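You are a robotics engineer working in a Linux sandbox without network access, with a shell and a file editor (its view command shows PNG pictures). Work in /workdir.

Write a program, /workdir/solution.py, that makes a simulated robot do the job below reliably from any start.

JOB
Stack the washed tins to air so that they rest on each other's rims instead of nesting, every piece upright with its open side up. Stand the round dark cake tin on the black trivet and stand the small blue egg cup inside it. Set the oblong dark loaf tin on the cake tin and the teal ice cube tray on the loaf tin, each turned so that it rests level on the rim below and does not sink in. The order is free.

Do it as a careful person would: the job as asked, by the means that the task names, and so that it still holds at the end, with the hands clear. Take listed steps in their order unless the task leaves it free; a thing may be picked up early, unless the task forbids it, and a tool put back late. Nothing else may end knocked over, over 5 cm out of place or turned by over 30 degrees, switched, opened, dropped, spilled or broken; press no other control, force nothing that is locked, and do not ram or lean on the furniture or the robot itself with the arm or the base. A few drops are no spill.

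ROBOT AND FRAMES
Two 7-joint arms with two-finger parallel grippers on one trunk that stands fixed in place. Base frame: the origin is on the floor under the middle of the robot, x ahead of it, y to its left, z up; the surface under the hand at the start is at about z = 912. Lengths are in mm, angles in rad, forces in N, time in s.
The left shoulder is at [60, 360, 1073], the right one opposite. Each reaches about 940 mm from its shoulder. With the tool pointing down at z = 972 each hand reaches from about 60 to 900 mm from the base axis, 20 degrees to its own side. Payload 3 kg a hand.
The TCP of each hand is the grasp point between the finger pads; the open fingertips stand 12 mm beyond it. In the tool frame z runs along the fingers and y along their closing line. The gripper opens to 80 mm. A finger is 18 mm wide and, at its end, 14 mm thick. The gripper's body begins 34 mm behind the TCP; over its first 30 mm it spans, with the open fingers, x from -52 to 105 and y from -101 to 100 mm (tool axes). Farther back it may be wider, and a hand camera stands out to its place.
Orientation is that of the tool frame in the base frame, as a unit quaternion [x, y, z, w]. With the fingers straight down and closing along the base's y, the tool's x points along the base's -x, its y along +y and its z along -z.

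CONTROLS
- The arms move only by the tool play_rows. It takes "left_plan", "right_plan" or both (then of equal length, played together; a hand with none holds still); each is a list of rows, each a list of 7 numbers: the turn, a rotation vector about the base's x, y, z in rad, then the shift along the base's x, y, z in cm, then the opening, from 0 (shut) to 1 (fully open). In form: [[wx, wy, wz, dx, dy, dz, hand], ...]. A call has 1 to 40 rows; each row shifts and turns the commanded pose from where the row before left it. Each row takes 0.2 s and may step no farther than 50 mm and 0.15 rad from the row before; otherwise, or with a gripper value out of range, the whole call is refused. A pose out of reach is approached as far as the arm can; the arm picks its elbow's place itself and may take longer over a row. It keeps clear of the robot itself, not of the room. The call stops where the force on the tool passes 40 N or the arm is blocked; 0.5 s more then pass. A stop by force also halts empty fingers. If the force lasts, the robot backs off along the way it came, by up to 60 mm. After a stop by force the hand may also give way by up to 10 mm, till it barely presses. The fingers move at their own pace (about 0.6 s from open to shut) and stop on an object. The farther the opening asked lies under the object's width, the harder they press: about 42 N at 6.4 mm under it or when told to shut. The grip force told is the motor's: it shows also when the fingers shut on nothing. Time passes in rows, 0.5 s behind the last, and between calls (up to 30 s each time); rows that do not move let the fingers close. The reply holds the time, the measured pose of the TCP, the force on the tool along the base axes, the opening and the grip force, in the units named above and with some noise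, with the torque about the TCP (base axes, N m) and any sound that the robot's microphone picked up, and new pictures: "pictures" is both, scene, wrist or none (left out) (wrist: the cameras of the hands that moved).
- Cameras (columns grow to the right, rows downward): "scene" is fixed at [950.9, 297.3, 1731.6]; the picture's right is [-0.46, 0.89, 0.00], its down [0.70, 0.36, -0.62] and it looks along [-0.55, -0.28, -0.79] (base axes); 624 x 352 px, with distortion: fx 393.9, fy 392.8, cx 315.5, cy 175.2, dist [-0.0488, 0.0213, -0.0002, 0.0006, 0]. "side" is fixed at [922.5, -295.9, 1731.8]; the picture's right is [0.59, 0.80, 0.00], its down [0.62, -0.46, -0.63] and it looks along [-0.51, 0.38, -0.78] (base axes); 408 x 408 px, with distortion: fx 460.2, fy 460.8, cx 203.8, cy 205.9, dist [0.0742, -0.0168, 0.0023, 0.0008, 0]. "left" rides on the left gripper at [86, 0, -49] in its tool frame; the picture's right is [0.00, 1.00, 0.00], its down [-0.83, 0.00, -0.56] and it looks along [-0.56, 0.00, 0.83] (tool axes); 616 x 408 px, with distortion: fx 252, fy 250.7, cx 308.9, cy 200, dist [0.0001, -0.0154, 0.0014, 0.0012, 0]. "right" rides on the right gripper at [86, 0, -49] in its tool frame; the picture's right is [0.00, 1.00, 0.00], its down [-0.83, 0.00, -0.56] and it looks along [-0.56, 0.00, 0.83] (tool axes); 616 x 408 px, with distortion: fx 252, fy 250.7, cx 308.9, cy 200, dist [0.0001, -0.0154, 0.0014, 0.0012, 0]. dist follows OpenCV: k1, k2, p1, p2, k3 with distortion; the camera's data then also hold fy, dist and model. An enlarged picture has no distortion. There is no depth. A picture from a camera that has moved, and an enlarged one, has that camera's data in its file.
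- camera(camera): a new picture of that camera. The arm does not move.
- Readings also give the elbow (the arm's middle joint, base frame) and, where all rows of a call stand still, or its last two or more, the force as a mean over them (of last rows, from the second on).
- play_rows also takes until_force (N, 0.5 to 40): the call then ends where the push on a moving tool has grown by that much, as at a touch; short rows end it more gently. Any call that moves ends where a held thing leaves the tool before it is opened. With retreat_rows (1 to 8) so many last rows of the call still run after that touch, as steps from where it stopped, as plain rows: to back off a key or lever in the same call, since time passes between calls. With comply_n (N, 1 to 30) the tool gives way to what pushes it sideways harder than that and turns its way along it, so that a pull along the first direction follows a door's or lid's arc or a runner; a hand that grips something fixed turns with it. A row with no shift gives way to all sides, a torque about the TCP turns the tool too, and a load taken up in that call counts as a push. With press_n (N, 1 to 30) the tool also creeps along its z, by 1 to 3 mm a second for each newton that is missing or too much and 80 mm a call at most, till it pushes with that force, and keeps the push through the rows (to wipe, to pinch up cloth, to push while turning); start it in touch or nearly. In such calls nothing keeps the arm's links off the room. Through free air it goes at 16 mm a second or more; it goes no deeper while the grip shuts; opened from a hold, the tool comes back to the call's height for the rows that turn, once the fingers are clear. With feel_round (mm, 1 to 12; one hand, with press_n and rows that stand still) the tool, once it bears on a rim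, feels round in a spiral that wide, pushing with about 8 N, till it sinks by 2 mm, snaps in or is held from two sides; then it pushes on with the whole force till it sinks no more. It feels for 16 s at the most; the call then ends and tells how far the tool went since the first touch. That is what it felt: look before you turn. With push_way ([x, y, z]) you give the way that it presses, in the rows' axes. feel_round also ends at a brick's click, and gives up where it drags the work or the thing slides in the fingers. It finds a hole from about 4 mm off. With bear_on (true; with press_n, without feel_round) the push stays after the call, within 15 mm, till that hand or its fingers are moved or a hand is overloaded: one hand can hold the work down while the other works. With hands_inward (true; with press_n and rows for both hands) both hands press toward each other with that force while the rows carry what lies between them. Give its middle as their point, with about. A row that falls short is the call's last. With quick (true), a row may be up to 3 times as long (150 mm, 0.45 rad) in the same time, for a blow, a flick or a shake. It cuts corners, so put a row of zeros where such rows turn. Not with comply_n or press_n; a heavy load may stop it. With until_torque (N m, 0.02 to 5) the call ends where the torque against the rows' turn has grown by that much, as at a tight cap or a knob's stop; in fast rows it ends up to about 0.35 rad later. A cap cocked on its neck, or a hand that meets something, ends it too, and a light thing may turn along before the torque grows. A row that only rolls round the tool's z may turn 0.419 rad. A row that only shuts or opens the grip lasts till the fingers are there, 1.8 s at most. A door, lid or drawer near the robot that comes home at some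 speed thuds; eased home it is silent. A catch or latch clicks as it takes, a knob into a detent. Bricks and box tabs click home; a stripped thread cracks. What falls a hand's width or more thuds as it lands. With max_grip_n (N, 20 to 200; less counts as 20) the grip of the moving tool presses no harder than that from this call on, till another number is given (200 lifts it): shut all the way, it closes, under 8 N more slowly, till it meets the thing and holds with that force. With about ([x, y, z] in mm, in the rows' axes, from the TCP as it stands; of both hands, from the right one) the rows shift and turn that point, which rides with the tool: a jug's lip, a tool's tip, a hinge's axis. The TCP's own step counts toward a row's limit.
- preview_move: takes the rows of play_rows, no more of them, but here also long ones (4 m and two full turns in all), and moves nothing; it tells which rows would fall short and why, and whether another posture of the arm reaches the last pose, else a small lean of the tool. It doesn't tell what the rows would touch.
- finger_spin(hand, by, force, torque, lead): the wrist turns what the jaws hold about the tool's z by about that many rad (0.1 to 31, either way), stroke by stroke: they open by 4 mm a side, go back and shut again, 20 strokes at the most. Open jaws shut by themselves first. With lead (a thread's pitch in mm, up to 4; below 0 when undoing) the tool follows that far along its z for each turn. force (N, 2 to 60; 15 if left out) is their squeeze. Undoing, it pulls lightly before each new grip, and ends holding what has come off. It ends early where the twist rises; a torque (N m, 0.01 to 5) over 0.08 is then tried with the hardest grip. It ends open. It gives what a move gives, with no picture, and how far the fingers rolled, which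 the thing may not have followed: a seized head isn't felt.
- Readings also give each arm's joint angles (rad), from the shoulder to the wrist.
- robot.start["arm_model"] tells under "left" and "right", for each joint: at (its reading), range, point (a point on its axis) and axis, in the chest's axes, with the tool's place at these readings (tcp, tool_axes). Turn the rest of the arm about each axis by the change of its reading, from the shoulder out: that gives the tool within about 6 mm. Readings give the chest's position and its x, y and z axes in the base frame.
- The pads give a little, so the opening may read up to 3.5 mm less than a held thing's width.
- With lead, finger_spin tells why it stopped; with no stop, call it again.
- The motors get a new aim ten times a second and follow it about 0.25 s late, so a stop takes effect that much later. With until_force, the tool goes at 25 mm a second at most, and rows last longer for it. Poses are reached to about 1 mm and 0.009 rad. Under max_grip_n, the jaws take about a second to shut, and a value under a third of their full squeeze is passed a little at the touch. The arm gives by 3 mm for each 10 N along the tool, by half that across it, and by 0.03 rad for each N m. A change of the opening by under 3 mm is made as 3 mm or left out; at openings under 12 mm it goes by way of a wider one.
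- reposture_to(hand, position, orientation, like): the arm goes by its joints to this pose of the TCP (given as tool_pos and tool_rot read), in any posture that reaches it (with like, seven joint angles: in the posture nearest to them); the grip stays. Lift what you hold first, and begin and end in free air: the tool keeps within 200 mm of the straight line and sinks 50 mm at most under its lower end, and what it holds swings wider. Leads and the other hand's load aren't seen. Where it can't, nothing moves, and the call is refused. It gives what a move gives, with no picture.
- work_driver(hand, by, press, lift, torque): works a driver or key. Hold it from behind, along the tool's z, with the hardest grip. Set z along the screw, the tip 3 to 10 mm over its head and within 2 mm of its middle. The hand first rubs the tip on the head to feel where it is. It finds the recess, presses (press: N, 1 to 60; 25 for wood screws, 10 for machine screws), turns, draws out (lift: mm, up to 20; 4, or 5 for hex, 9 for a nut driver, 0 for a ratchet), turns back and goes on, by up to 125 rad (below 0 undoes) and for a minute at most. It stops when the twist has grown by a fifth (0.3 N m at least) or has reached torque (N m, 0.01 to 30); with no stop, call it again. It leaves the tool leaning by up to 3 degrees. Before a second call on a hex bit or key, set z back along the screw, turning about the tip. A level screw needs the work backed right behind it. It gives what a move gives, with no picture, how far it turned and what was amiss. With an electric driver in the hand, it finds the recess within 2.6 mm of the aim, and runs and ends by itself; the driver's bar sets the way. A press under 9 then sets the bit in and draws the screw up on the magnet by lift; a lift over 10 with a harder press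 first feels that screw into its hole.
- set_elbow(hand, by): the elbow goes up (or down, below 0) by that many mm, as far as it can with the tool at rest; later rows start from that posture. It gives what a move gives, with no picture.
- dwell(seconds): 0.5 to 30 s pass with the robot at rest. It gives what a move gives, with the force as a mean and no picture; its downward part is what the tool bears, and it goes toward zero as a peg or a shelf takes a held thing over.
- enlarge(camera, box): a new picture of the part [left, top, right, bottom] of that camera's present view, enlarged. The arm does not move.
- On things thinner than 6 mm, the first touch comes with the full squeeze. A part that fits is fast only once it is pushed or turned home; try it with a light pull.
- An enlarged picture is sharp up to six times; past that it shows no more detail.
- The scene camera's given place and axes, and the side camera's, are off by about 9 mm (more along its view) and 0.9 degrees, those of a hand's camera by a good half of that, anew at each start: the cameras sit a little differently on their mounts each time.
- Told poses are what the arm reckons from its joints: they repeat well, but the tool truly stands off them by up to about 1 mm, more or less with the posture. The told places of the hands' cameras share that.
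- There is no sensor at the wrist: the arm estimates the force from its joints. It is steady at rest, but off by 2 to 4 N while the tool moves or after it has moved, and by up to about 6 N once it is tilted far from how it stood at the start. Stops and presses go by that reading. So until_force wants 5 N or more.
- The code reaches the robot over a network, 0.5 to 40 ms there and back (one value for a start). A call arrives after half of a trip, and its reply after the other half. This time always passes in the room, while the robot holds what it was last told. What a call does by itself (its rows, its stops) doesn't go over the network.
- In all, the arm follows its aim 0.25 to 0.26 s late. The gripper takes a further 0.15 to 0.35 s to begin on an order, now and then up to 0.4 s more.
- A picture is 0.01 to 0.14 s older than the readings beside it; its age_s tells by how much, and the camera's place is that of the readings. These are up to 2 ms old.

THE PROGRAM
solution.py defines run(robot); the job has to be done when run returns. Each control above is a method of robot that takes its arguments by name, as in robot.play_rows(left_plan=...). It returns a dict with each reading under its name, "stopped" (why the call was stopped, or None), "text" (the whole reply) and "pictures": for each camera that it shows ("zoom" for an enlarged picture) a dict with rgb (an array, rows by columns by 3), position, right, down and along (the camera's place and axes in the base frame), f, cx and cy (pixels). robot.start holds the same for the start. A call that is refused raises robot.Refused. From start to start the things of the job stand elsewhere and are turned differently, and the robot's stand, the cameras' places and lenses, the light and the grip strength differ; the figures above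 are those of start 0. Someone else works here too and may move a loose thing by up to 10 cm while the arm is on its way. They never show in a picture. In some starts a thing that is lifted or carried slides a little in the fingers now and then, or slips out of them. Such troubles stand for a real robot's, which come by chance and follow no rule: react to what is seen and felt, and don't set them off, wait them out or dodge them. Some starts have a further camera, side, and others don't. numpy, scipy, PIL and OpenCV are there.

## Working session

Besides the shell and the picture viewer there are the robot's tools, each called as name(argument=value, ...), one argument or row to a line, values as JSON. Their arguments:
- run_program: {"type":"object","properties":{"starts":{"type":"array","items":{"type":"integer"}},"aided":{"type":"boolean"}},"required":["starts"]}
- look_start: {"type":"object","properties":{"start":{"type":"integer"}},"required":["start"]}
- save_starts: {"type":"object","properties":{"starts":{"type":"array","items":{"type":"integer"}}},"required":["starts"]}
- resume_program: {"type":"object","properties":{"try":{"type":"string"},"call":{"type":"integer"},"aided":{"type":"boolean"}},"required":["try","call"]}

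Start 0 reads:
clock: 0.0
left_tool_pos: [526.1, 363.3, 1216.3]
left_tool_rot: [0.001, 1.0, 0.0, 0.0]
left_wrist_force: [0.0, 0.0, 0.0]
left_moment: [0.0, 0.0, 0.0]
left_gripper_width: 79.9
left_gripper_force: 0.1
left_joint angles: [0.031, -0.298, -0.033, 2.019, -0.01, 1.421, 0.0]
left_elbow: [45.9, 363.1, 1399.0]
right_tool_pos: [520.6, -137.4, 1196.7]
right_tool_rot: [0.0, 1.0, 0.0, 0.0]
right_wrist_force: [0.0, 0.0, 0.0]
right_moment: [0.0, 0.0, 0.0]
right_gripper_width: 79.9
right_gripper_force: 0.1
right_joint angles: [0.342, -0.162, 0.099, 1.93, 0.016, 1.374, 0.436]
right_elbow: [85.0, -342.0, 1398.0]
chest position: [0.0, 0.2, 1073.0]
chest axes: [[1.0, -0.0002, 0.0], [0.0002, 1.0, 0.0], [0.0, 0.0, 1.0]]
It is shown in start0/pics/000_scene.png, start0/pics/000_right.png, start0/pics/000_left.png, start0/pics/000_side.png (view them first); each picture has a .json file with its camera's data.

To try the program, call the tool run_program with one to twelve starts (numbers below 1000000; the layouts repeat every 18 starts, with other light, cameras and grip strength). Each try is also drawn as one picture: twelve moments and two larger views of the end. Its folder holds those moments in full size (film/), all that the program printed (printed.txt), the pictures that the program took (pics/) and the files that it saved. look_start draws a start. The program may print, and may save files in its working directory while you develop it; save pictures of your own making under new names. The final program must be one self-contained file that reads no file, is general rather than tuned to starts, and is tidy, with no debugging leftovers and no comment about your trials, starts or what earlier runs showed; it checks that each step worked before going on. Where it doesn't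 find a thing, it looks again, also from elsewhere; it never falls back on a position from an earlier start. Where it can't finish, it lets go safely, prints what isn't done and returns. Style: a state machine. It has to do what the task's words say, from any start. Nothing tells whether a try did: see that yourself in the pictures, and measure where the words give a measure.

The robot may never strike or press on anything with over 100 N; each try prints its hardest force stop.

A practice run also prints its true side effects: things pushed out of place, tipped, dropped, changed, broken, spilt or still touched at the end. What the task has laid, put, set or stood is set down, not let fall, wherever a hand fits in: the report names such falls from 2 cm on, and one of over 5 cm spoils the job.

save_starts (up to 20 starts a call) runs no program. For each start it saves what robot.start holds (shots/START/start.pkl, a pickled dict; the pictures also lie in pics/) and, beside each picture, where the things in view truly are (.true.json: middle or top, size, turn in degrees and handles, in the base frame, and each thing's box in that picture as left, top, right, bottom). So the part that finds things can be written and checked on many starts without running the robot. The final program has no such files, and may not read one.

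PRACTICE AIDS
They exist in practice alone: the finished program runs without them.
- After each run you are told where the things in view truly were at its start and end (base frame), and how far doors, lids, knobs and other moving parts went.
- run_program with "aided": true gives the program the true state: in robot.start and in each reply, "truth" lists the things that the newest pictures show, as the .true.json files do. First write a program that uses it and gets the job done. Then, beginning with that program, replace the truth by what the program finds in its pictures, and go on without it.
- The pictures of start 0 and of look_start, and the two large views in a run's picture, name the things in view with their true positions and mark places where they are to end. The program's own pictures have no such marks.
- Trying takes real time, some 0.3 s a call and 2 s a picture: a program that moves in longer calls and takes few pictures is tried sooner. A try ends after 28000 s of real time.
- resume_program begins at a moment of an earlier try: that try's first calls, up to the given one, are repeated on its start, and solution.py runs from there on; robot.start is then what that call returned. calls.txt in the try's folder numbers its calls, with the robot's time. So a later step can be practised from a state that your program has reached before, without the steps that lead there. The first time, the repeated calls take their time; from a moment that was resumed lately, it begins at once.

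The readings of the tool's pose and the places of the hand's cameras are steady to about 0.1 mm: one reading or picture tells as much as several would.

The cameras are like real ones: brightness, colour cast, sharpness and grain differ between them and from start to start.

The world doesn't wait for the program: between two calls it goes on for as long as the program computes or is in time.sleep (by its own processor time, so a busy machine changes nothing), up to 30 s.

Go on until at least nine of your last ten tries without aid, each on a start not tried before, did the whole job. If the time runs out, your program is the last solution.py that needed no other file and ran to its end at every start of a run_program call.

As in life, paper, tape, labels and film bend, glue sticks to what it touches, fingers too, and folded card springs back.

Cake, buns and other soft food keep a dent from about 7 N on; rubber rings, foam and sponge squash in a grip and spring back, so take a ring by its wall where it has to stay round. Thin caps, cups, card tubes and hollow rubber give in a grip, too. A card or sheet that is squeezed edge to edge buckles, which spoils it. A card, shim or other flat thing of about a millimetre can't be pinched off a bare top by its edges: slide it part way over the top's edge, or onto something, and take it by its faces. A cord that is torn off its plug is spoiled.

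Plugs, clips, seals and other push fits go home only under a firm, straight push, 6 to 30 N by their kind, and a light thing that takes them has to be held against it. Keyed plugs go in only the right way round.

```bash
cd /workdir; ls -laR . | head -60; cat start0/pics/*.json | head -150; nproc; python3 -V
```

```text
.:
total 16
drwxr-xr-x  4 agent agent 4096 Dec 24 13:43 .
drwxr-xr-x 22 root  root  4096 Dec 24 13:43 ..
drwxr-xr-x  2 agent agent 4096 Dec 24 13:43 pics
drwxr-xr-x  3 agent agent 4096 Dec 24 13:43 start0

./pics:
total 8
drwxr-xr-x 2 agent agent 4096 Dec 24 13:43 .
drwxr-xr-x 4 agent agent 4096 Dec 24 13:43 ..

./start0:
total 12
drwxr-xr-x 3 agent agent 4096 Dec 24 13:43 .
drwxr-xr-x 4 agent agent 4096 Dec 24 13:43 ..
drwxr-xr-x 2 agent agent 4096 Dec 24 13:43 pics

./start0/pics:
total 1328
drwxr-xr-x 2 agent agent   4096 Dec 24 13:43 .
drwxr-xr-x 3 agent agent   4096 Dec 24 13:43 ..
-rw-r--r-- 1 agent agent    272 Jan  1  1970 000_left.json
-rw-r--r-- 1 agent agent 335825 Jan  1  1970 000_left.png
-rw-r--r-- 1 agent agent    273 Jan  1  1970 000_right.json
-rw-r--r-- 1 agent agent 399417 Jan  1  1970 000_right.png
-rw-r--r-- 1 agent agent    272 Jan  1  1970 000_scene.json
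-rw-r--r-- 1 agent agent 319619 Jan  1  1970 000_scene.png
-rw-r--r-- 1 agent agent    273 Jan  1  1970 000_side.json
-rw-r--r-- 1 agent agent 272352 Jan  1  1970 000_side.png
{"position": [439.6, 363.7, 1264.9], "right": [0.0017, 1.0, -0.001], "down": [0.8268, -0.0008, 0.5625], "along": [0.5625, -0.0018, -0.8268], "f": 252.0, "cx": 308.9, "cy": 200.0, "fy": 250.7, "dist": [0.0001, -0.0154, 0.0014, 0.0012, 0], "model": "radial", "age_s": 0.076}{"position": [435.3, -137.4, 1246.1], "right": [0.0003, 1.0, -0.0014], "down": [0.8264, 0.0005, 0.5631], "along": [0.5631, -0.0013, -0.8264], "f": 252.0, "cx": 308.9, "cy": 200.0, "fy": 250.7, "dist": [0.0001, -0.0154, 0.0014, 0.0012, 0], "model": "radial", "age_s": 0.085}{"position": [950.9, 297.3, 1731.6], "right": [-0.458, 0.8889, 0.0], "down": [0.6991, 0.3602, -0.6176], "along": [-0.549, -0.2829, -0.7865], "f": 393.9, "cx": 315.5, "cy": 175.2, "fy": 392.8, "dist": [-0.0488, 0.0213, -0.0002, 0.0006, 0], "model": "radial", "age_s": 0.08}{"position": [922.5, -295.9, 1731.8], "right": [0.5949, 0.8038, 0.0], "down": [0.6235, -0.4615, -0.631], "along": [-0.5072, 0.3754, -0.7758], "f": 460.2, "cx": 203.8, "cy": 205.9, "fy": 460.8, "dist": [0.0742, -0.0168, 0.0023, 0.0008, 0], "model": "radial", "age_s": 0.077}2
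Python 3.13.15
```

View /workdir/start0/pics/000_scene.png

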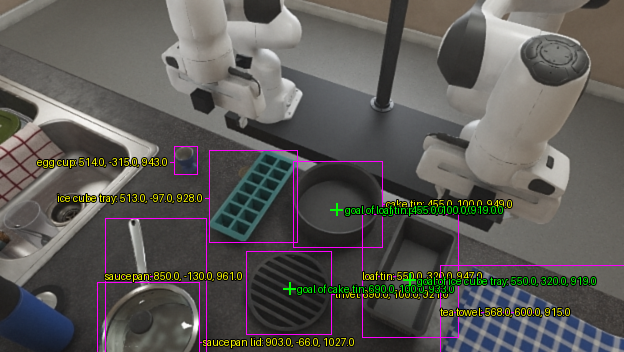

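View /workdir/start0/pics/000_right.png

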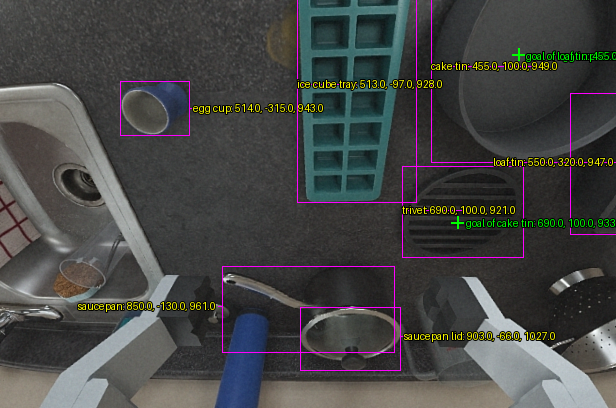

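View /workdir/start0/pics/000_left.png

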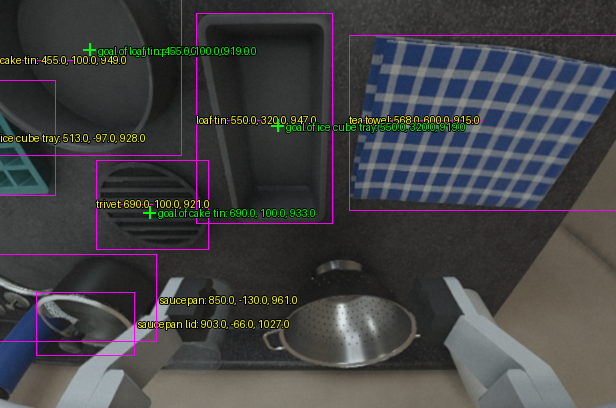

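View /workdir/start0/pics/000_side.png

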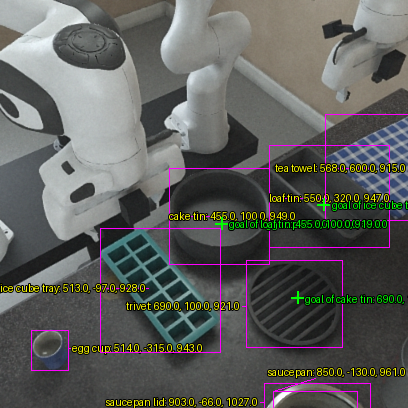

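save_starts(
  starts=[0,1,2,3,4,5,6,7,8,9,10,11,12,13,14,15,16,17],
)

```text
shots/0: start.pkl, pics/000_scene.true.json, pics/000_right.true.json, pics/000_left.true.json, pics/000_side.true.json
shots/1: start.pkl, pics/000_scene.true.json, pics/000_right.true.json, pics/000_left.true.json, pics/000_side.true.json
shots/2: start.pkl, pics/000_scene.true.json, pics/000_right.true.json, pics/000_left.true.json, pics/000_side.true.json
shots/3: start.pkl, pics/000_scene.true.json, pics/000_right.true.json, pics/000_left.true.json, pics/000_side.true.json
shots/4: start.pkl, pics/000_scene.true.json, pics/000_right.true.json, pics/000_left.true.json, pics/000_side.true.json
shots/5: start.pkl, pics/000_scene.true.json, pics/000_right.true.json, pics/000_left.true.json, pics/000_side.true.json
shots/6: start.pkl, pics/000_scene.true.json, pics/000_right.true.json, pics/000_left.true.json, pics/000_side.true.json
shots/7: start.pkl, pics/000_scene.true.json, pics/000_right.true.json, pics/000_left.true.json, pics/000_side.true.json
shots/8: start.pkl, pics/000_scene.true.json, pics/000_right.true.json, pics/000_left.true.json, pics/000_side.true.json
shots/9: start.pkl, pics/000_scene.true.json, pics/000_right.true.json, pics/000_left.true.json, pics/000_side.true.json
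shots/10: start.pkl, pics/000_scene.true.json, pics/000_right.true.json, pics/000_left.true.json, pics/000_side.true.json
shots/11: start.pkl, pics/000_scene.true.json, pics/000_right.true.json, pics/000_left.true.json, pics/000_side.true.json
shots/12: start.pkl, pics/000_scene.true.json, pics/000_right.true.json, pics/000_left.true.json, pics/000_side.true.json
shots/13: start.pkl, pics/000_scene.true.json, pics/000_right.true.json, pics/000_left.true.json, pics/000_side.true.json
shots/14: start.pkl, pics/000_scene.true.json, pics/000_right.true.json, pics/000_left.true.json, pics/000_side.true.json
shots/15: start.pkl, pics/000_scene.true.json, pics/000_right.true.json, pics/000_left.true.json, pics/000_side.true.json
shots/16: start.pkl, pics/000_scene.true.json, pics/000_right.true.json, pics/000_left.true.json, pics/000_side.true.json
shots/17: start.pkl, pics/000_scene.true.json, pics/000_right.true.json, pics/000_left.true.json, pics/000_side.true.json
```

```bash
cd /workdir; ls shots/0 shots/0/pics; cat shots/0/pics/000_scene.true.json; echo; python3 -c "
import pickle
s=pickle.load(open('shots/0/start.pkl','rb'))
for k,v in s.items():
    if k=='pictures':
        for c,p in v.items(): print(c,{a:(b.shape if a=='rgb' else b) for a,b in p.items()})
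    else: print(k,':',v)
"; pip list 2>/dev/null
```

```text
shots/0:
pics
start.pkl

shots/0/pics:
000_left.json
000_left.png
000_left.true.json
000_right.json
000_right.png
000_right.true.json
000_scene.json
000_scene.png
000_scene.true.json
000_side.json
000_side.png
000_side.true.json
{"time_s": 0.0, "things": [{"name": "cake tin", "centre": [455.0, 100.0, 949.0], "size": [210.0, 207.0, 75.0], "yaw": -91.0, "tilt": 0, "foot_top_z": [912.0, 987.0], "box": [293, 161, 382, 247]}, {"name": "trivet", "centre": [690.0, 100.0, 921.0], "size": [180.0, 180.0, 18.0], "yaw": -90.0, "tilt": 0, "foot_top_z": [912.0, 930.0], "box": [246, 251, 331, 334]}, {"name": "egg cup", "centre": [514.0, -315.0, 943.0], "size": [50.0, 50.0, 62.0], "yaw": -93.0, "tilt": 0, "foot_top_z": [912.0, 974.0], "box": [174, 146, 197, 174]}, {"name": "loaf tin", "centre": [550.0, 320.0, 947.0], "size": [250.0, 130.0, 70.0], "yaw": 0.0, "tilt": 0, "foot_top_z": [912.0, 982.0], "box": [362, 214, 458, 337]}, {"name": "ice cube tray", "centre": [513.0, -97.0, 928.0], "size": [270.0, 105.0, 32.0], "yaw": -178.0, "tilt": 0, "foot_top_z": [912.0, 944.0], "box": [209, 150, 297, 242]}, {"name": "tea towel", "centre": [568.0, 600.0, 915.0], "corners": [[697.0, 757.0, 913.0], [470.0, 771.0, 914.0], [443.0, 442.0, 913.0], [674.0, 430.0, 913.0]], "top_z": 928.0, "own_corners": [[443.0, 442.0, 913.0], [448.0, 443.0, 915.0], [447.0, 450.0, 916.0], [448.0, 454.0, 918.0]], "lies_open": 0.26, "box": [440, 265, 633, 357]}, {"name": "saucepan lid", "centre": [903.0, -66.0, 1027.0], "size": [180.0, 180.0, 58.0], "yaw": -130.0, "tilt": 0, "foot_top_z": [998.0, 1057.0], "handles": [[903.0, -66.0, 1050.0]], "box": [97, 282, 199, 356]}, {"name": "saucepan", "centre": [850.0, -130.0, 961.0], "size": [344.0, 178.0, 97.0], "yaw":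 -130.0, "tilt": 0, "foot_top_z": [912.0, 1009.0], "handles": [[780.0, -214.0, 997.0]], "box": [105, 218, 206, 357]}]}
stopped : None
text : clock: 0.0
left_tool_pos: [526.1, 363.3, 1216.3]
left_tool_rot: [0.001, 1.0, 0.0, 0.0]
left_wrist_force: [0.0, 0.0, 0.0]
left_moment: [0.0, 0.0, 0.0]
left_gripper_width: 79.9
left_gripper_force: 0.1
left_joint angles: [0.031, -0.298, -0.033, 2.019, -0.01, 1.421, 0.0]
left_elbow: [45.9, 363.1, 1399.0]
right_tool_pos: [520.6, -137.4, 1196.7]
right_tool_rot: [0.0, 1.0, 0.0, 0.0]
right_wrist_force: [0.0, 0.0, 0.0]
right_moment: [0.0, 0.0, 0.0]
right_gripper_width: 79.9
right_gripper_force: 0.1
right_joint angles: [0.342, -0.162, 0.099, 1.93, 0.016, 1.374, 0.436]
right_elbow: [85.0, -342.0, 1398.0]
chest position: [0.0, 0.2, 1073.0]
chest axes: [[1.0, -0.0002, 0.0], [0.0002, 1.0, 0.0], [0.0, 0.0, 1.0]]
clock : 0.0
left_tool_pos : [526.1, 363.3, 1216.3]
left_tool_rot : [0.001, 1.0, 0.0, 0.0]
left_wrist_force : [0.0, 0.0, 0.0]
left_moment : [0.0, 0.0, 0.0]
left_gripper_width : 79.9
left_gripper_force : 0.1
left_joint angles : [0.031, -0.298, -0.033, 2.019, -0.01, 1.421, 0.0]
left_elbow : [45.9, 363.1, 1399.0]
right_tool_pos : [520.6, -137.4, 1196.7]
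right_tool_rot : [0.0, 1.0, 0.0, 0.0]
right_wrist_force : [0.0, 0.0, 0.0]
right_moment : [0.0, 0.0, 0.0]
right_gripper_width : 79.9
right_gripper_force : 0.1
right_joint angles : [0.342, -0.162, 0.099, 1.93, 0.016, 1.374, 0.436]
right_elbow : [85.0, -342.0, 1398.0]
chest position : [0.0, 0.2, 1073.0]
chest axes : [[1.0, -0.0002, 0.0], [0.0002, 1.0, 0.0], [0.0, 0.0, 1.0]]
scene {'position': array([ 950.9,  297.3, 1731.6]), 'right': array([-0.458 ,  0.8889,  0.    ]), 'down': array([ 0.6991,  0.3602, -0.6176]), 'along': array([-0.549 , -0.2829, -0.7865]), 'f': 393.9, 'cx': 315.5, 'cy': 175.2, 'fy': 392.8, 'dist': array([-0.0488,  0.0213, -0.0002,  0.0006,  0.    ]), 'model': 'radial', 'age_s': 0.08, 'rgb': (352, 624, 3)}
right {'position': array([ 435.3, -137.4, 1246.1]), 'right': array([ 3.0e-04,  1.0e+00, -1.4e-03]), 'down': array([8.264e-01, 5.000e-04, 5.631e-01]), 'along': array([ 0.5631, -0.0013, -0.8264]), 'f': 252.0, 'cx': 308.9, 'cy': 200.0, 'fy': 250.7, 'dist': array([ 0.0001, -0.0154,  0.0014,  0.0012,  0.    ]), 'model': 'radial', 'age_s': 0.085, 'rgb': (408, 616, 3)}
left {'position': array([ 439.6,  363.7, 1264.9]), 'right': array([ 0.0017,  1.    , -0.001 ]), 'down': array([ 8.268e-01, -8.000e-04,  5.625e-01]), 'along': array([ 0.5625, -0.0018, -0.8268]), 'f': 252.0, 'cx': 308.9, 'cy': 200.0, 'fy': 250.7, 'dist': array([ 0.0001, -0.0154,  0.0014,  0.0012,  0.    ]), 'model': 'radial', 'age_s': 0.076, 'rgb': (408, 616, 3)}
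side {'position': array([ 922.5, -295.9, 1731.8]), 'right': array([0.5949, 0.8038, 0.    ]), 'down': array([ 0.6235, -0.4615, -0.631 ]), 'along': array([-0.5072,  0.3754, -0.7758]), 'f': 460.2, 'cx': 203.8, 'cy': 205.9, 'fy': 460.8, 'dist': array([ 0.0742, -0.0168,  0.0023,  0.0008,  0.    ]), 'model': 'radial', 'age_s': 0.077, 'rgb': (408, 408, 3)}
arm_model : {'left': {'at': [0.03176, -0.29863, -0.03316, 2.01952, -0.0103, 1.4207, 0.00052], 'range': [[-2.86234, 2.86234], [-1.72788, 1.72788], [-2.86234, 2.86234], [0.10472, 3.03687], [-2.86234, 2.86234], [-0.57596, 3.12414], [-3.64774, 2.07694]], 'point': [[60.0, 360.0, 0.0], [60.0, 360.0, 0.0], [-32.9, 363.0, 302.0], [45.9, 363.2, 326.3], [438.0, 363.4, 350.3], [438.0, 363.4, 350.3], [525.9, 363.3, 243.3]], 'axis': [[0.0, 0.0, -1.0], [0.0318, 0.9995, 0.0], [0.294, -0.0094, -0.9558], [0.0001, 1.0, -0.0098], [-0.9887, 0.0015, 0.1498], [0.0016, 1.0, 0.0004], [0.0002, -0.0004, 1.0]], 'slides': [False, False, False, False, False, False, False], 'tcp': [525.9, 363.3, 143.3], 'tool_axes': [[-1.0, 0.0011, 0.0002], [0.0011, 1.0, 0.0004], [-0.0002, 0.0004, -1.0]]}, 'right': {'at': [0.34296, -0.16249, 0.09861, 1.92946, 0.01623, 1.3734, 0.43668], 'range': [[-2.86234, 2.86234], [-1.72788, 1.72788], [-2.86234, 2.86234], [0.10472, 3.03687], [-2.86234, 2.86234], [-0.57596, 3.12414], [-3.64774, 2.07694]], 'point': [[60.0, -360.0, 0.0], [60.0, -360.0, 0.0], [11.9, -377.2, 311.8], [85.4, -342.3, 325.1], [440.7, -174.8, 330.9], [440.7, -174.8, 330.9], [520.4, -137.5, 223.9]], 'axis': [[0.0, 0.0, 1.0], [-0.3363, 0.9418, 0.0], [-0.1523, -0.0544, 0.9868], [-0.4262, 0.9045, -0.0159], [0.8884, 0.4152, -0.1957], [-0.4234, 0.906, 0.0], [0.0003, 0.0002, -1.0]], 'slides': [False, False, False, False, False, False, False], 'tcp': [520.4, -137.5, 123.9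], 'tool_axes': [[-1.0, -0.0004, -0.0003], [-0.0004, 1.0, 0.0002], [0.0003, 0.0002, -1.0]]}}
```

```bash
cd /workdir; cat > dump.py <<'E'
import json,glob,pickle,sys
for s in map(int,sys.argv[1:]):
    T={}
    for f in glob.glob(f'shots/{s}/pics/*.true.json'):
        for t in json.load(open(f))['things']: T.setdefault(t['name'],t)
    st=pickle.load(open(f'shots/{s}/start.pkl','rb'))
    print('---',s,st['left_tool_pos'],st['right_tool_pos'],st['chest position'],{c:(p['rgb'].shape[:2],p['f']) for c,p in st['pictures'].items()}, st['pictures']['scene']['position'])
    for n in ['cake tin','trivet','egg cup','loaf tin','ice cube tray']:
        t=T.pop(n,None)
        print('  ',n,t and (t['centre'],t['size'],t['yaw'],t['tilt'],t['foot_top_z']))
    print('    others:',[(n,t.get('centre'),t.get('size')) for n,t in T.items()])
E
python3 dump.py $(seq 0 17); python3 -c "import cv2,scipy,numpy;print(cv2.__version__,scipy.__version__,numpy.__version__)"; python3 -c "import matplotlib"
```

```text
--- 0 [526.1, 363.3, 1216.3] [520.6, -137.4, 1196.7] [0.0, 0.2, 1073.0] {'scene': ((352, 624), 393.9), 'right': ((408, 616), 252.0), 'left': ((408, 616), 252.0), 'side': ((408, 408), 460.2)} [ 950.9  297.3 1731.6]
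   cake tin ([455.0, 100.0, 949.0], [210.0, 207.0, 75.0], -91.0, 0, [912.0, 987.0])
   trivet ([690.0, 100.0, 921.0], [180.0, 180.0, 18.0], -90.0, 0, [912.0, 930.0])
   egg cup ([514.0, -315.0, 943.0], [50.0, 50.0, 62.0], -93.0, 0, [912.0, 974.0])
   loaf tin ([550.0, 320.0, 947.0], [250.0, 130.0, 70.0], 0.0, 0, [912.0, 982.0])
   ice cube tray ([513.0, -97.0, 928.0], [270.0, 105.0, 32.0], -178.0, 0, [912.0, 944.0])
    others: [('tea towel', [568.0, 600.0, 915.0], None), ('saucepan lid', [903.0, -66.0, 1027.0], [180.0, 180.0, 58.0]), ('saucepan', [850.0, -130.0, 961.0], [344.0, 178.0, 97.0])]
--- 1 [513.2, 268.2, 1248.4] [638.5, -157.6, 1196.5] [-0.1, 0.1, 1072.9] {'scene': ((352, 624), 447.7), 'right': ((408, 616), 252.0), 'left': ((408, 616), 252.0), 'side': ((408, 408), 417.5)} [ 820.7  575.2 1654. ]
   cake tin ([530.0, 100.0, 949.0], [210.0, 207.0, 75.0], 0.0, 0, [912.0, 987.0])
   trivet ([740.0, 100.0, 921.0], [180.0, 180.0, 18.0], -90.0, 0, [912.0, 930.0])
   egg cup ([640.0, -204.0, 943.0], [50.0, 50.0, 62.0], -161.0, 0, [912.0, 974.0])
   loaf tin ([590.0, 304.0, 947.0], [250.0, 130.0, 70.0], -7.0, 0, [912.0, 982.0])
   ice cube tray ([580.0, -90.0, 928.0], [270.0, 105.0, 32.0], 0.0, 0, [912.0, 944.0])
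    others: [('saucepan lid', [953.0, -66.0, 1027.0], [180.0, 180.0, 58.0]), ('saucepan', [900.0, -130.0, 961.0], [344.0, 178.0, 97.0]), ('flask cup', [1050.0, -270.0, 1144.0], [74.0, 72.0, 66.0])]
--- 2 [524.9, 213.4, 1228.2] [566.1, -295.2, 1258.2] [-0.1, 0.1, 1073.0] {'scene': ((352, 624), 447.7), 'right': ((408, 616), 252.0), 'left': ((408, 616), 252.0), 'side': ((408, 408), 448.7)} [ 876.7  564.2 1621.1]
   cake tin ([530.0, 0.0, 949.0], [210.0, 207.0, 75.0], 0.0, 0, [912.0, 987.0])
   trivet ([740.0, 0.0, 921.0], [180.0, 180.0, 18.0], -90.0, 0, [912.0, 930.0])
   egg cup ([573.0, -454.0, 943.0], [50.0, 50.0, 62.0], -82.0, 0, [912.0, 974.0])
   loaf tin ([536.0, 233.0, 947.0], [250.0, 130.0, 70.0], 14.0, 0, [912.0, 982.0])
   ice cube tray ([580.0, -190.0, 928.0], [270.0, 105.0, 32.0], 0.0, 0, [912.0, 944.0])
    others: [('tea towel', [618.0, 500.0, 915.0], None)]
--- 3 [492.5, 218.5, 1188.6] [489.4, -172.0, 1261.6] [0.0, -0.0, 1072.9] {'scene': ((352, 624), 383.0), 'right': ((408, 616), 252.0), 'left': ((408, 616), 252.0), 'side': ((408, 408), 445.0)} [ 881.1 -392.9 1705.2]
   cake tin ([430.0, 50.0, 949.0], [210.0, 207.0, 75.0], 0.0, 0, [912.0, 987.0])
   trivet ([640.0, 50.0, 921.0], [180.0, 180.0, 18.0], -90.0, 0, [912.0, 930.0])
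   egg cup ([360.0, -330.0, 943.0], [50.0, 50.0, 62.0], -21.0, 0, [912.0, 974.0])
   loaf tin ([450.0, 264.0, 947.0], [250.0, 130.0, 70.0], 176.0, 0, [912.0, 982.0])
   ice cube tray ([480.0, -140.0, 928.0], [270.0, 105.0, 32.0], 0.0, 0, [912.0, 944.0])
    others: [('tea towel', [518.0, 550.0, 915.0], None), ('saucepan lid', [853.0, -116.0, 1027.0], [180.0, 180.0, 58.0]), ('colander', [840.0, 380.0, 974.0], [300.0, 236.0, 125.0])]
--- 4 [556.6, 335.0, 1224.7] [533.3, -164.6, 1219.5] [-0.2, 0.0, 1073.0] {'scene': ((352, 624), 447.7), 'right': ((408, 616), 252.0), 'left': ((408, 616), 252.0), 'side': ((408, 408), 425.1)} [ 988.8  498.  1600. ]
   cake tin ([530.0, 50.0, 949.0], [210.0, 207.0, 75.0], 0.0, 0, [912.0, 987.0])
   trivet ([740.0, 50.0, 921.0], [180.0, 180.0, 18.0], -90.0, 0, [912.0, 930.0])
   egg cup ([532.0, -247.0, 943.0], [50.0, 50.0, 62.0], 3.0, 0, [912.0, 974.0])
   loaf tin ([528.0, 273.0, 947.0], [250.0, 130.0, 70.0], -178.0, 0, [912.0, 982.0])
   ice cube tray ([580.0, -140.0, 928.0], [270.0, 105.0, 32.0], 0.0, 0, [912.0, 944.0])
    others: [('tea towel', [618.0, 550.0, 915.0], None)]
--- 5 [532.8, 161.3, 1226.0] [562.3, -294.2, 1212.2] [0.1, 0.1, 1073.0] {'scene': ((352, 624), 309.3), 'right': ((408, 616), 252.0), 'left': ((408, 616), 252.0), 'side': ((408, 408), 381.7)} [ 789.8 -763.1 1706.4]
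   cake tin ([530.0, 0.0, 949.0], [210.0, 207.0, 75.0], 0.0, 0, [912.0, 987.0])
   trivet ([740.0, 0.0, 921.0], [180.0, 180.0, 18.0], -90.0, 0, [912.0, 930.0])
   egg cup ([780.0, -466.0, 943.0], [50.0, 50.0, 62.0], 20.0, 0, [912.0, 974.0])
   loaf tin ([600.0, 220.0, 947.0], [250.0, 130.0, 70.0], 0.0, 0, [912.0, 982.0])
   ice cube tray ([534.0, -200.0, 928.0], [270.0, 105.0, 32.0], 12.0, 0, [912.0, 944.0])
    others: []
--- 6 [556.4, 276.3, 1209.9] [669.4, -200.4, 1180.6] [0.0, -0.1, 1072.9] {'scene': ((352, 624), 390.7), 'right': ((408, 616), 252.0), 'left': ((408, 616), 252.0), 'side': ((408, 408), 422.8)} [ 411.1  764.3 1528.7]
   cake tin ([530.0, 100.0, 949.0], [210.0, 207.0, 75.0], 0.0, 0, [912.0, 987.0])
   trivet ([740.0, 100.0, 921.0], [180.0, 180.0, 18.0], -90.0, 0, [912.0, 930.0])
   egg cup ([467.0, -329.0, 943.0], [50.0, 50.0, 62.0], -71.0, 0, [912.0, 974.0])
   loaf tin ([631.0, 323.0, 947.0], [250.0, 130.0, 70.0], 158.0, 0, [912.0, 982.0])
   ice cube tray ([580.0, -90.0, 928.0], [270.0, 105.0, 32.0], 0.0, 0, [912.0, 944.0])
    others: [('saucepan lid', [953.0, -66.0, 1027.0], [180.0, 180.0, 58.0]), ('saucepan', [900.0, -130.0, 961.0], [344.0, 178.0, 97.0]), ('flask cup', [1050.0, -270.0, 1144.0], [74.0, 72.0, 66.0]), ('vacuum flask', [1050.0, -270.0, 1038.0], [76.0, 76.0, 253.0]), ('tea towel', [618.0, 600.0, 915.0], None)]
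--- 7 [535.3, 369.4, 1175.4] [474.9, -99.9, 1257.2] [-0.1, -0.0, 1073.0] {'scene': ((352, 624), 406.8), 'right': ((408, 616), 252.0), 'left': ((408, 616), 252.0), 'side': ((408, 408), 416.6)} [ 867.4  402.4 1735.6]
   cake tin ([480.0, 100.0, 949.0], [210.0, 207.0, 75.0], 0.0, 0, [912.0, 987.0])
   trivet ([690.0, 100.0, 921.0], [180.0, 180.0, 18.0], -90.0, 0, [912.0, 930.0])
   egg cup ([576.0, -255.0, 943.0], [50.0, 50.0, 62.0], 107.0, 0, [912.0, 974.0])
   loaf tin ([550.0, 320.0, 947.0], [250.0, 130.0, 70.0], 0.0, 0, [912.0, 982.0])
   ice cube tray ([516.0, -99.0, 928.0], [270.0, 105.0, 32.0], 4.0, 0, [912.0, 944.0])
    others: [('tea towel', [568.0, 600.0, 915.0], None), ('colander', [890.0, 430.0, 974.0], [300.0, 236.0, 125.0]), ('top left unit drawer', [656.0, 520.0, 776.0], None)]
--- 8 [487.2, 170.3, 1180.7] [649.4, -194.2, 1197.2] [0.0, -0.1, 1072.9] {'scene': ((352, 624), 417.6), 'right': ((408, 616), 252.0), 'left': ((408, 616), 252.0), 'side': ((408, 408), 539.8)} [1009.9  171.4 1804.8]
   cake tin ([530.0, 50.0, 949.0], [210.0, 207.0, 75.0], 0.0, 0, [912.0, 987.0])
   trivet ([740.0, 50.0, 921.0], [180.0, 180.0, 18.0], -90.0, 0, [912.0, 930.0])
   egg cup ([649.0, -415.0, 943.0], [50.0, 50.0, 62.0], -70.0, 0, [912.0, 974.0])
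   loaf tin ([600.0, 270.0, 947.0], [250.0, 130.0, 70.0], 0.0, 0, [912.0, 982.0])
   ice cube tray ([532.0, -267.0, 928.0], [270.0, 105.0, 32.0], -94.0, 0, [912.0, 944.0])
    others: [('saucepan lid', [953.0, -116.0, 1027.0], [180.0, 180.0, 58.0]), ('saucepan', [900.0, -180.0, 961.0], [344.0, 178.0, 97.0]), ('flask cup', [1050.0, -319.0, 1144.0], [74.0, 72.0, 66.0])]
--- 9 [526.1, 217.6, 1241.0] [473.2, -252.2, 1222.8] [0.1, -0.2, 1073.0] {'scene': ((352, 624), 378.1), 'right': ((408, 616), 252.0), 'left': ((408, 616), 252.0), 'side': ((408, 408), 539.8)} [ 974.1 -508.8 1570.5]
   cake tin ([514.0, 28.0, 949.0], [210.0, 207.0, 75.0], -178.0, 0, [912.0, 987.0])
   trivet ([740.0, 0.0, 921.0], [180.0, 180.0, 18.0], -90.0, 0, [912.0, 930.0])
   egg cup ([557.0, -296.0, 943.0], [50.0, 50.0, 62.0], -123.0, 0, [912.0, 974.0])
   loaf tin ([550.0, 223.0, 947.0], [250.0, 130.0, 70.0], 2.0, 0, [912.0, 982.0])
   ice cube tray ([580.0, -190.0, 928.0], [270.0, 105.0, 32.0], 0.0, 0, [912.0, 944.0])
    others: [('tea towel', [618.0, 500.0, 915.0], None)]
--- 10 [555.9, 299.7, 1169.1] [559.4, -121.7, 1260.0] [-0.0, 0.1, 1073.0] {'scene': ((352, 624), 351.5), 'right': ((408, 616), 252.0), 'left': ((408, 616), 252.0), 'side': ((408, 408), 448.0)} [ 907.3 -362.2 1812.9]
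   cake tin ([530.0, 100.0, 949.0], [210.0, 207.0, 75.0], 0.0, 0, [912.0, 987.0])
   trivet ([740.0, 100.0, 921.0], [180.0, 180.0, 18.0], -90.0, 0, [912.0, 930.0])
   egg cup ([559.0, -387.0, 943.0], [50.0, 50.0, 62.0], -159.0, 0, [912.0, 974.0])
   loaf tin ([632.0, 316.0, 947.0], [250.0, 130.0, 70.0], 170.0, 0, [912.0, 982.0])
   ice cube tray ([574.0, -173.0, 928.0], [270.0, 105.0, 32.0], -84.0, 0, [912.0, 944.0])
    others: [('tea towel', [618.0, 600.0, 915.0], None)]
--- 11 [512.0, 256.5, 1220.2] [494.7, -159.4, 1166.5] [0.1, 0.1, 1073.0] {'scene': ((352, 624), 308.6), 'right': ((408, 616), 252.0), 'left': ((408, 616), 252.0), 'side': ((408, 408), 394.3)} [ 923.9 -474.3 1744.2]
   cake tin ([480.0, 100.0, 949.0], [210.0, 207.0, 75.0], 0.0, 0, [912.0, 987.0])
   trivet ([690.0, 100.0, 921.0], [180.0, 180.0, 18.0], -90.0, 0, [912.0, 930.0])
   egg cup ([639.0, -386.0, 943.0], [50.0, 50.0, 62.0], 122.0, 0, [912.0, 974.0])
   loaf tin ([550.0, 320.0, 947.0], [250.0, 130.0, 70.0], 0.0, 0, [912.0, 982.0])
   ice cube tray ([530.0, -90.0, 928.0], [270.0, 105.0, 32.0], 0.0, 0, [912.0, 944.0])
    others: [('saucepan lid', [903.0, -66.0, 1027.0], [180.0, 180.0, 58.0])]
--- 12 [500.7, 253.3, 1163.4] [608.1, -186.1, 1183.0] [0.0, 0.1, 1072.9] {'scene': ((352, 624), 447.7), 'right': ((408, 616), 252.0), 'left': ((408, 616), 252.0), 'side': ((408, 408), 413.2)} [ 685.5  481.5 1710.4]
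   cake tin ([480.0, 50.0, 949.0], [210.0, 207.0, 75.0], 0.0, 0, [912.0, 987.0])
   trivet ([690.0, 50.0, 921.0], [180.0, 180.0, 18.0], -90.0, 0, [912.0, 930.0])
   egg cup ([522.0, -274.0, 943.0], [50.0, 50.0, 62.0], 92.0, 0, [912.0, 974.0])
   loaf tin ([567.0, 254.0, 947.0], [250.0, 130.0, 70.0], -171.0, 0, [912.0, 982.0])
   ice cube tray ([530.0, -140.0, 928.0], [270.0, 105.0, 32.0], 0.0, 0, [912.0, 944.0])
    others: [('saucepan lid', [903.0, -116.0, 1027.0], [180.0, 180.0, 58.0]), ('saucepan', [850.0, -180.0, 961.0], [344.0, 178.0, 97.0]), ('tea towel', [568.0, 550.0, 915.0], None), ('flask cup', [1000.0, -320.0, 1144.0], [74.0, 72.0, 66.0]), ('vacuum flask', [1000.0, -320.0, 1038.0], [76.0, 76.0, 253.0])]
--- 13 [582.8, 357.3, 1248.5] [568.1, -202.1, 1205.9] [-0.0, 0.1, 1072.9] {'scene': ((352, 624), 420.3), 'right': ((408, 616), 252.0), 'left': ((408, 616), 252.0), 'side': ((408, 408), 469.0)} [ 915.6  459.  1693.3]
   cake tin ([473.0, 77.0, 949.0], [210.0, 207.0, 75.0], -5.0, 0, [912.0, 987.0])
   trivet ([690.0, 50.0, 921.0], [180.0, 180.0, 18.0], -90.0, 0, [912.0, 930.0])
   egg cup ([503.0, -429.0, 943.0], [50.0, 50.0, 62.0], 34.0, 0, [912.0, 974.0])
   loaf tin ([569.0, 306.0, 947.0], [250.0, 130.0, 70.0], 3.0, 0, [912.0, 982.0])
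   ice cube tray ([530.0, -140.0, 928.0], [270.0, 105.0, 32.0], 0.0, 0, [912.0, 944.0])
    others: [('tea towel', [568.0, 550.0, 915.0], None), ('saucepan lid', [903.0, -116.0, 1027.0], [180.0, 180.0, 58.0]), ('saucepan', [850.0, -180.0, 961.0], [344.0, 178.0, 97.0]), ('colander', [890.0, 380.0, 974.0], [300.0, 236.0, 125.0])]
--- 14 [501.6, 198.1, 1206.3] [616.5, -261.5, 1194.7] [0.1, 0.1, 1072.8] {'scene': ((352, 624), 447.7), 'right': ((408, 616), 252.0), 'left': ((408, 616), 252.0), 'side': ((408, 408), 539.8)} [ 934.9  454.5 1667.6]
   cake tin ([480.0, 50.0, 949.0], [210.0, 207.0, 75.0], 0.0, 0, [912.0, 987.0])
   trivet ([690.0, 50.0, 921.0], [180.0, 180.0, 18.0], -90.0, 0, [912.0, 930.0])
   egg cup ([499.0, -416.0, 943.0], [50.0, 50.0, 62.0], -129.0, 0, [912.0, 974.0])
   loaf tin ([593.0, 286.0, 947.0], [250.0, 130.0, 70.0], -8.0, 0, [912.0, 982.0])
   ice cube tray ([529.0, -222.0, 928.0], [270.0, 105.0, 32.0], -48.0, 0, [912.0, 944.0])
    others: [('saucepan lid', [903.0, -116.0, 1027.0], [180.0, 180.0, 58.0]), ('saucepan', [850.0, -180.0, 961.0], [344.0, 178.0, 97.0]), ('flask cup', [1000.0, -320.0, 1144.0], [74.0, 72.0, 66.0]), ('vacuum flask', [1000.0, -320.0, 1038.0], [76.0, 76.0, 253.0])]
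--- 15 [478.2, 235.5, 1195.4] [583.9, -192.5, 1177.9] [-0.0, -0.0, 1073.2] {'scene': ((352, 624), 447.7), 'right': ((408, 616), 252.0), 'left': ((408, 616), 252.0), 'side': ((408, 408), 462.5)} [ 986.2  732.1 1886.6]
   cake tin ([530.0, 50.0, 949.0], [210.0, 207.0, 75.0], 0.0, 0, [912.0, 987.0])
   trivet ([740.0, 50.0, 921.0], [180.0, 180.0, 18.0], -90.0, 0, [912.0, 930.0])
   egg cup ([517.0, -338.0, 943.0], [50.0, 50.0, 62.0], 169.0, 0, [912.0, 974.0])
   loaf tin ([600.0, 270.0, 947.0], [250.0, 130.0, 70.0], 0.0, 0, [912.0, 982.0])
   ice cube tray ([580.0, -140.0, 928.0], [270.0, 105.0, 32.0], 0.0, 0, [912.0, 944.0])
    others: [('saucepan lid', [953.0, -116.0, 1027.0], [180.0, 180.0, 58.0]), ('saucepan', [900.0, -180.0, 961.0], [344.0, 178.0, 97.0]), ('tea towel', [618.0, 550.0, 915.0], None)]
--- 16 [555.0, 330.2, 1228.2] [511.4, -147.5, 1207.8] [-0.0, 0.0, 1073.1] {'scene': ((352, 624), 386.0), 'right': ((408, 616), 252.0), 'left': ((408, 616), 252.0), 'side': ((408, 408), 483.6)} [ 965.6 -554.2 1534.3]
   cake tin ([530.0, 100.0, 949.0], [210.0, 207.0, 75.0], 0.0, 0, [912.0, 987.0])
   trivet ([740.0, 100.0, 921.0], [180.0, 180.0, 18.0], -90.0, 0, [912.0, 930.0])
   egg cup ([521.0, -314.0, 943.0], [50.0, 50.0, 62.0], 161.0, 0, [912.0, 974.0])
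   loaf tin ([622.0, 305.0, 947.0], [250.0, 130.0, 70.0], 7.0, 0, [912.0, 982.0])
   ice cube tray ([551.0, -159.0, 928.0], [270.0, 105.0, 32.0], -159.0, 0, [912.0, 944.0])
    others: [('tea towel', [618.0, 600.0, 915.0], None)]
--- 17 [476.4, 251.8, 1219.1] [636.4, -283.0, 1244.1] [0.1, 0.0, 1072.9] {'scene': ((352, 624), 447.7), 'right': ((408, 616), 252.0), 'left': ((408, 616), 252.0), 'side': ((408, 408), 539.8)} [ 970.8  463.4 1572.7]
   cake tin ([480.0, 50.0, 949.0], [210.0, 207.0, 75.0], 0.0, 0, [912.0, 987.0])
   trivet ([690.0, 50.0, 921.0], [180.0, 180.0, 18.0], -90.0, 0, [912.0, 930.0])
   egg cup ([582.0, -241.0, 943.0], [50.0, 50.0, 62.0], -77.0, 0, [912.0, 974.0])
   loaf tin ([533.0, 253.0, 947.0], [250.0, 130.0, 70.0], -2.0, 0, [912.0, 982.0])
   ice cube tray ([425.0, -259.0, 928.0], [270.0, 105.0, 32.0], -86.0, 0, [912.0, 944.0])
    others: [('flask cup', [1000.0, -320.0, 1144.0], [74.0, 72.0, 66.0]), ('saucepan lid', [903.0, -116.0, 1027.0], [180.0, 180.0, 58.0]), ('saucepan', [850.0, -180.0, 961.0], [344.0, 178.0, 97.0]), ('vacuum flask', [1000.0, -320.0, 1038.0], [76.0, 76.0, 253.0]), ('tea towel', [568.0, 550.0, 915.0], None)]
4.12.0 1.16.1 2.3.5Traceback (most recent call last):
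  File "<string>", line 1, in <module>
    import matplotlib
ModuleNotFoundError: No module named 'matplotlib'
```

```bash
cd /workdir; mkdir -p v; cat > mont.py <<'E'
import sys,cv2,numpy as np
def mont(files,out,cols=3,scale=1.0,labels=None):
    ims=[cv2.imread(f) if isinstance(f,str) else f for f in files]
    ims=[cv2.resize(i,None,fx=scale,fy=scale,interpolation=cv2.INTER_CUBIC if scale>1 else cv2.INTER_AREA) for i in ims]
    h=max(i.shape[0] for i in ims);w=max(i.shape[1] for i in ims)
    rows=(len(ims)+cols-1)//cols
    M=np.zeros((rows*h,cols*w,3),np.uint8)
    for k,i in enumerate(ims):
        r,c=divmod(k,cols);M[r*h:r*h+i.shape[0],c*w:c*w+i.shape[1]]=i
        t=labels[k] if labels else (files[k][-28:] if isinstance(files[k],str) else str(k))
        cv2.putText(M,t,(c*w+3,r*h+14),0,0.45,(0,255,255),1)
    cv2.imwrite(out,M)
if __name__=='__main__':
    mont(sys.argv[4:],sys.argv[1],int(sys.argv[2]),float(sys.argv[3]))
E
python3 mont.py v/a.png 3 1 $(for s in 0 1 2 3 4 5 6 7 8; do echo shots/$s/pics/000_scene.png; done)
python3 mont.py v/b.png 3 1 $(for s in 9 10 11 12 13 14 15 16 17; do echo shots/$s/pics/000_scene.png; done)
python3 mont.py v/c.png 2 1.5 shots/0/pics/000_{left,right}.png shots/8/pics/000_{left,right}.png
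```

```text
(no output)
```

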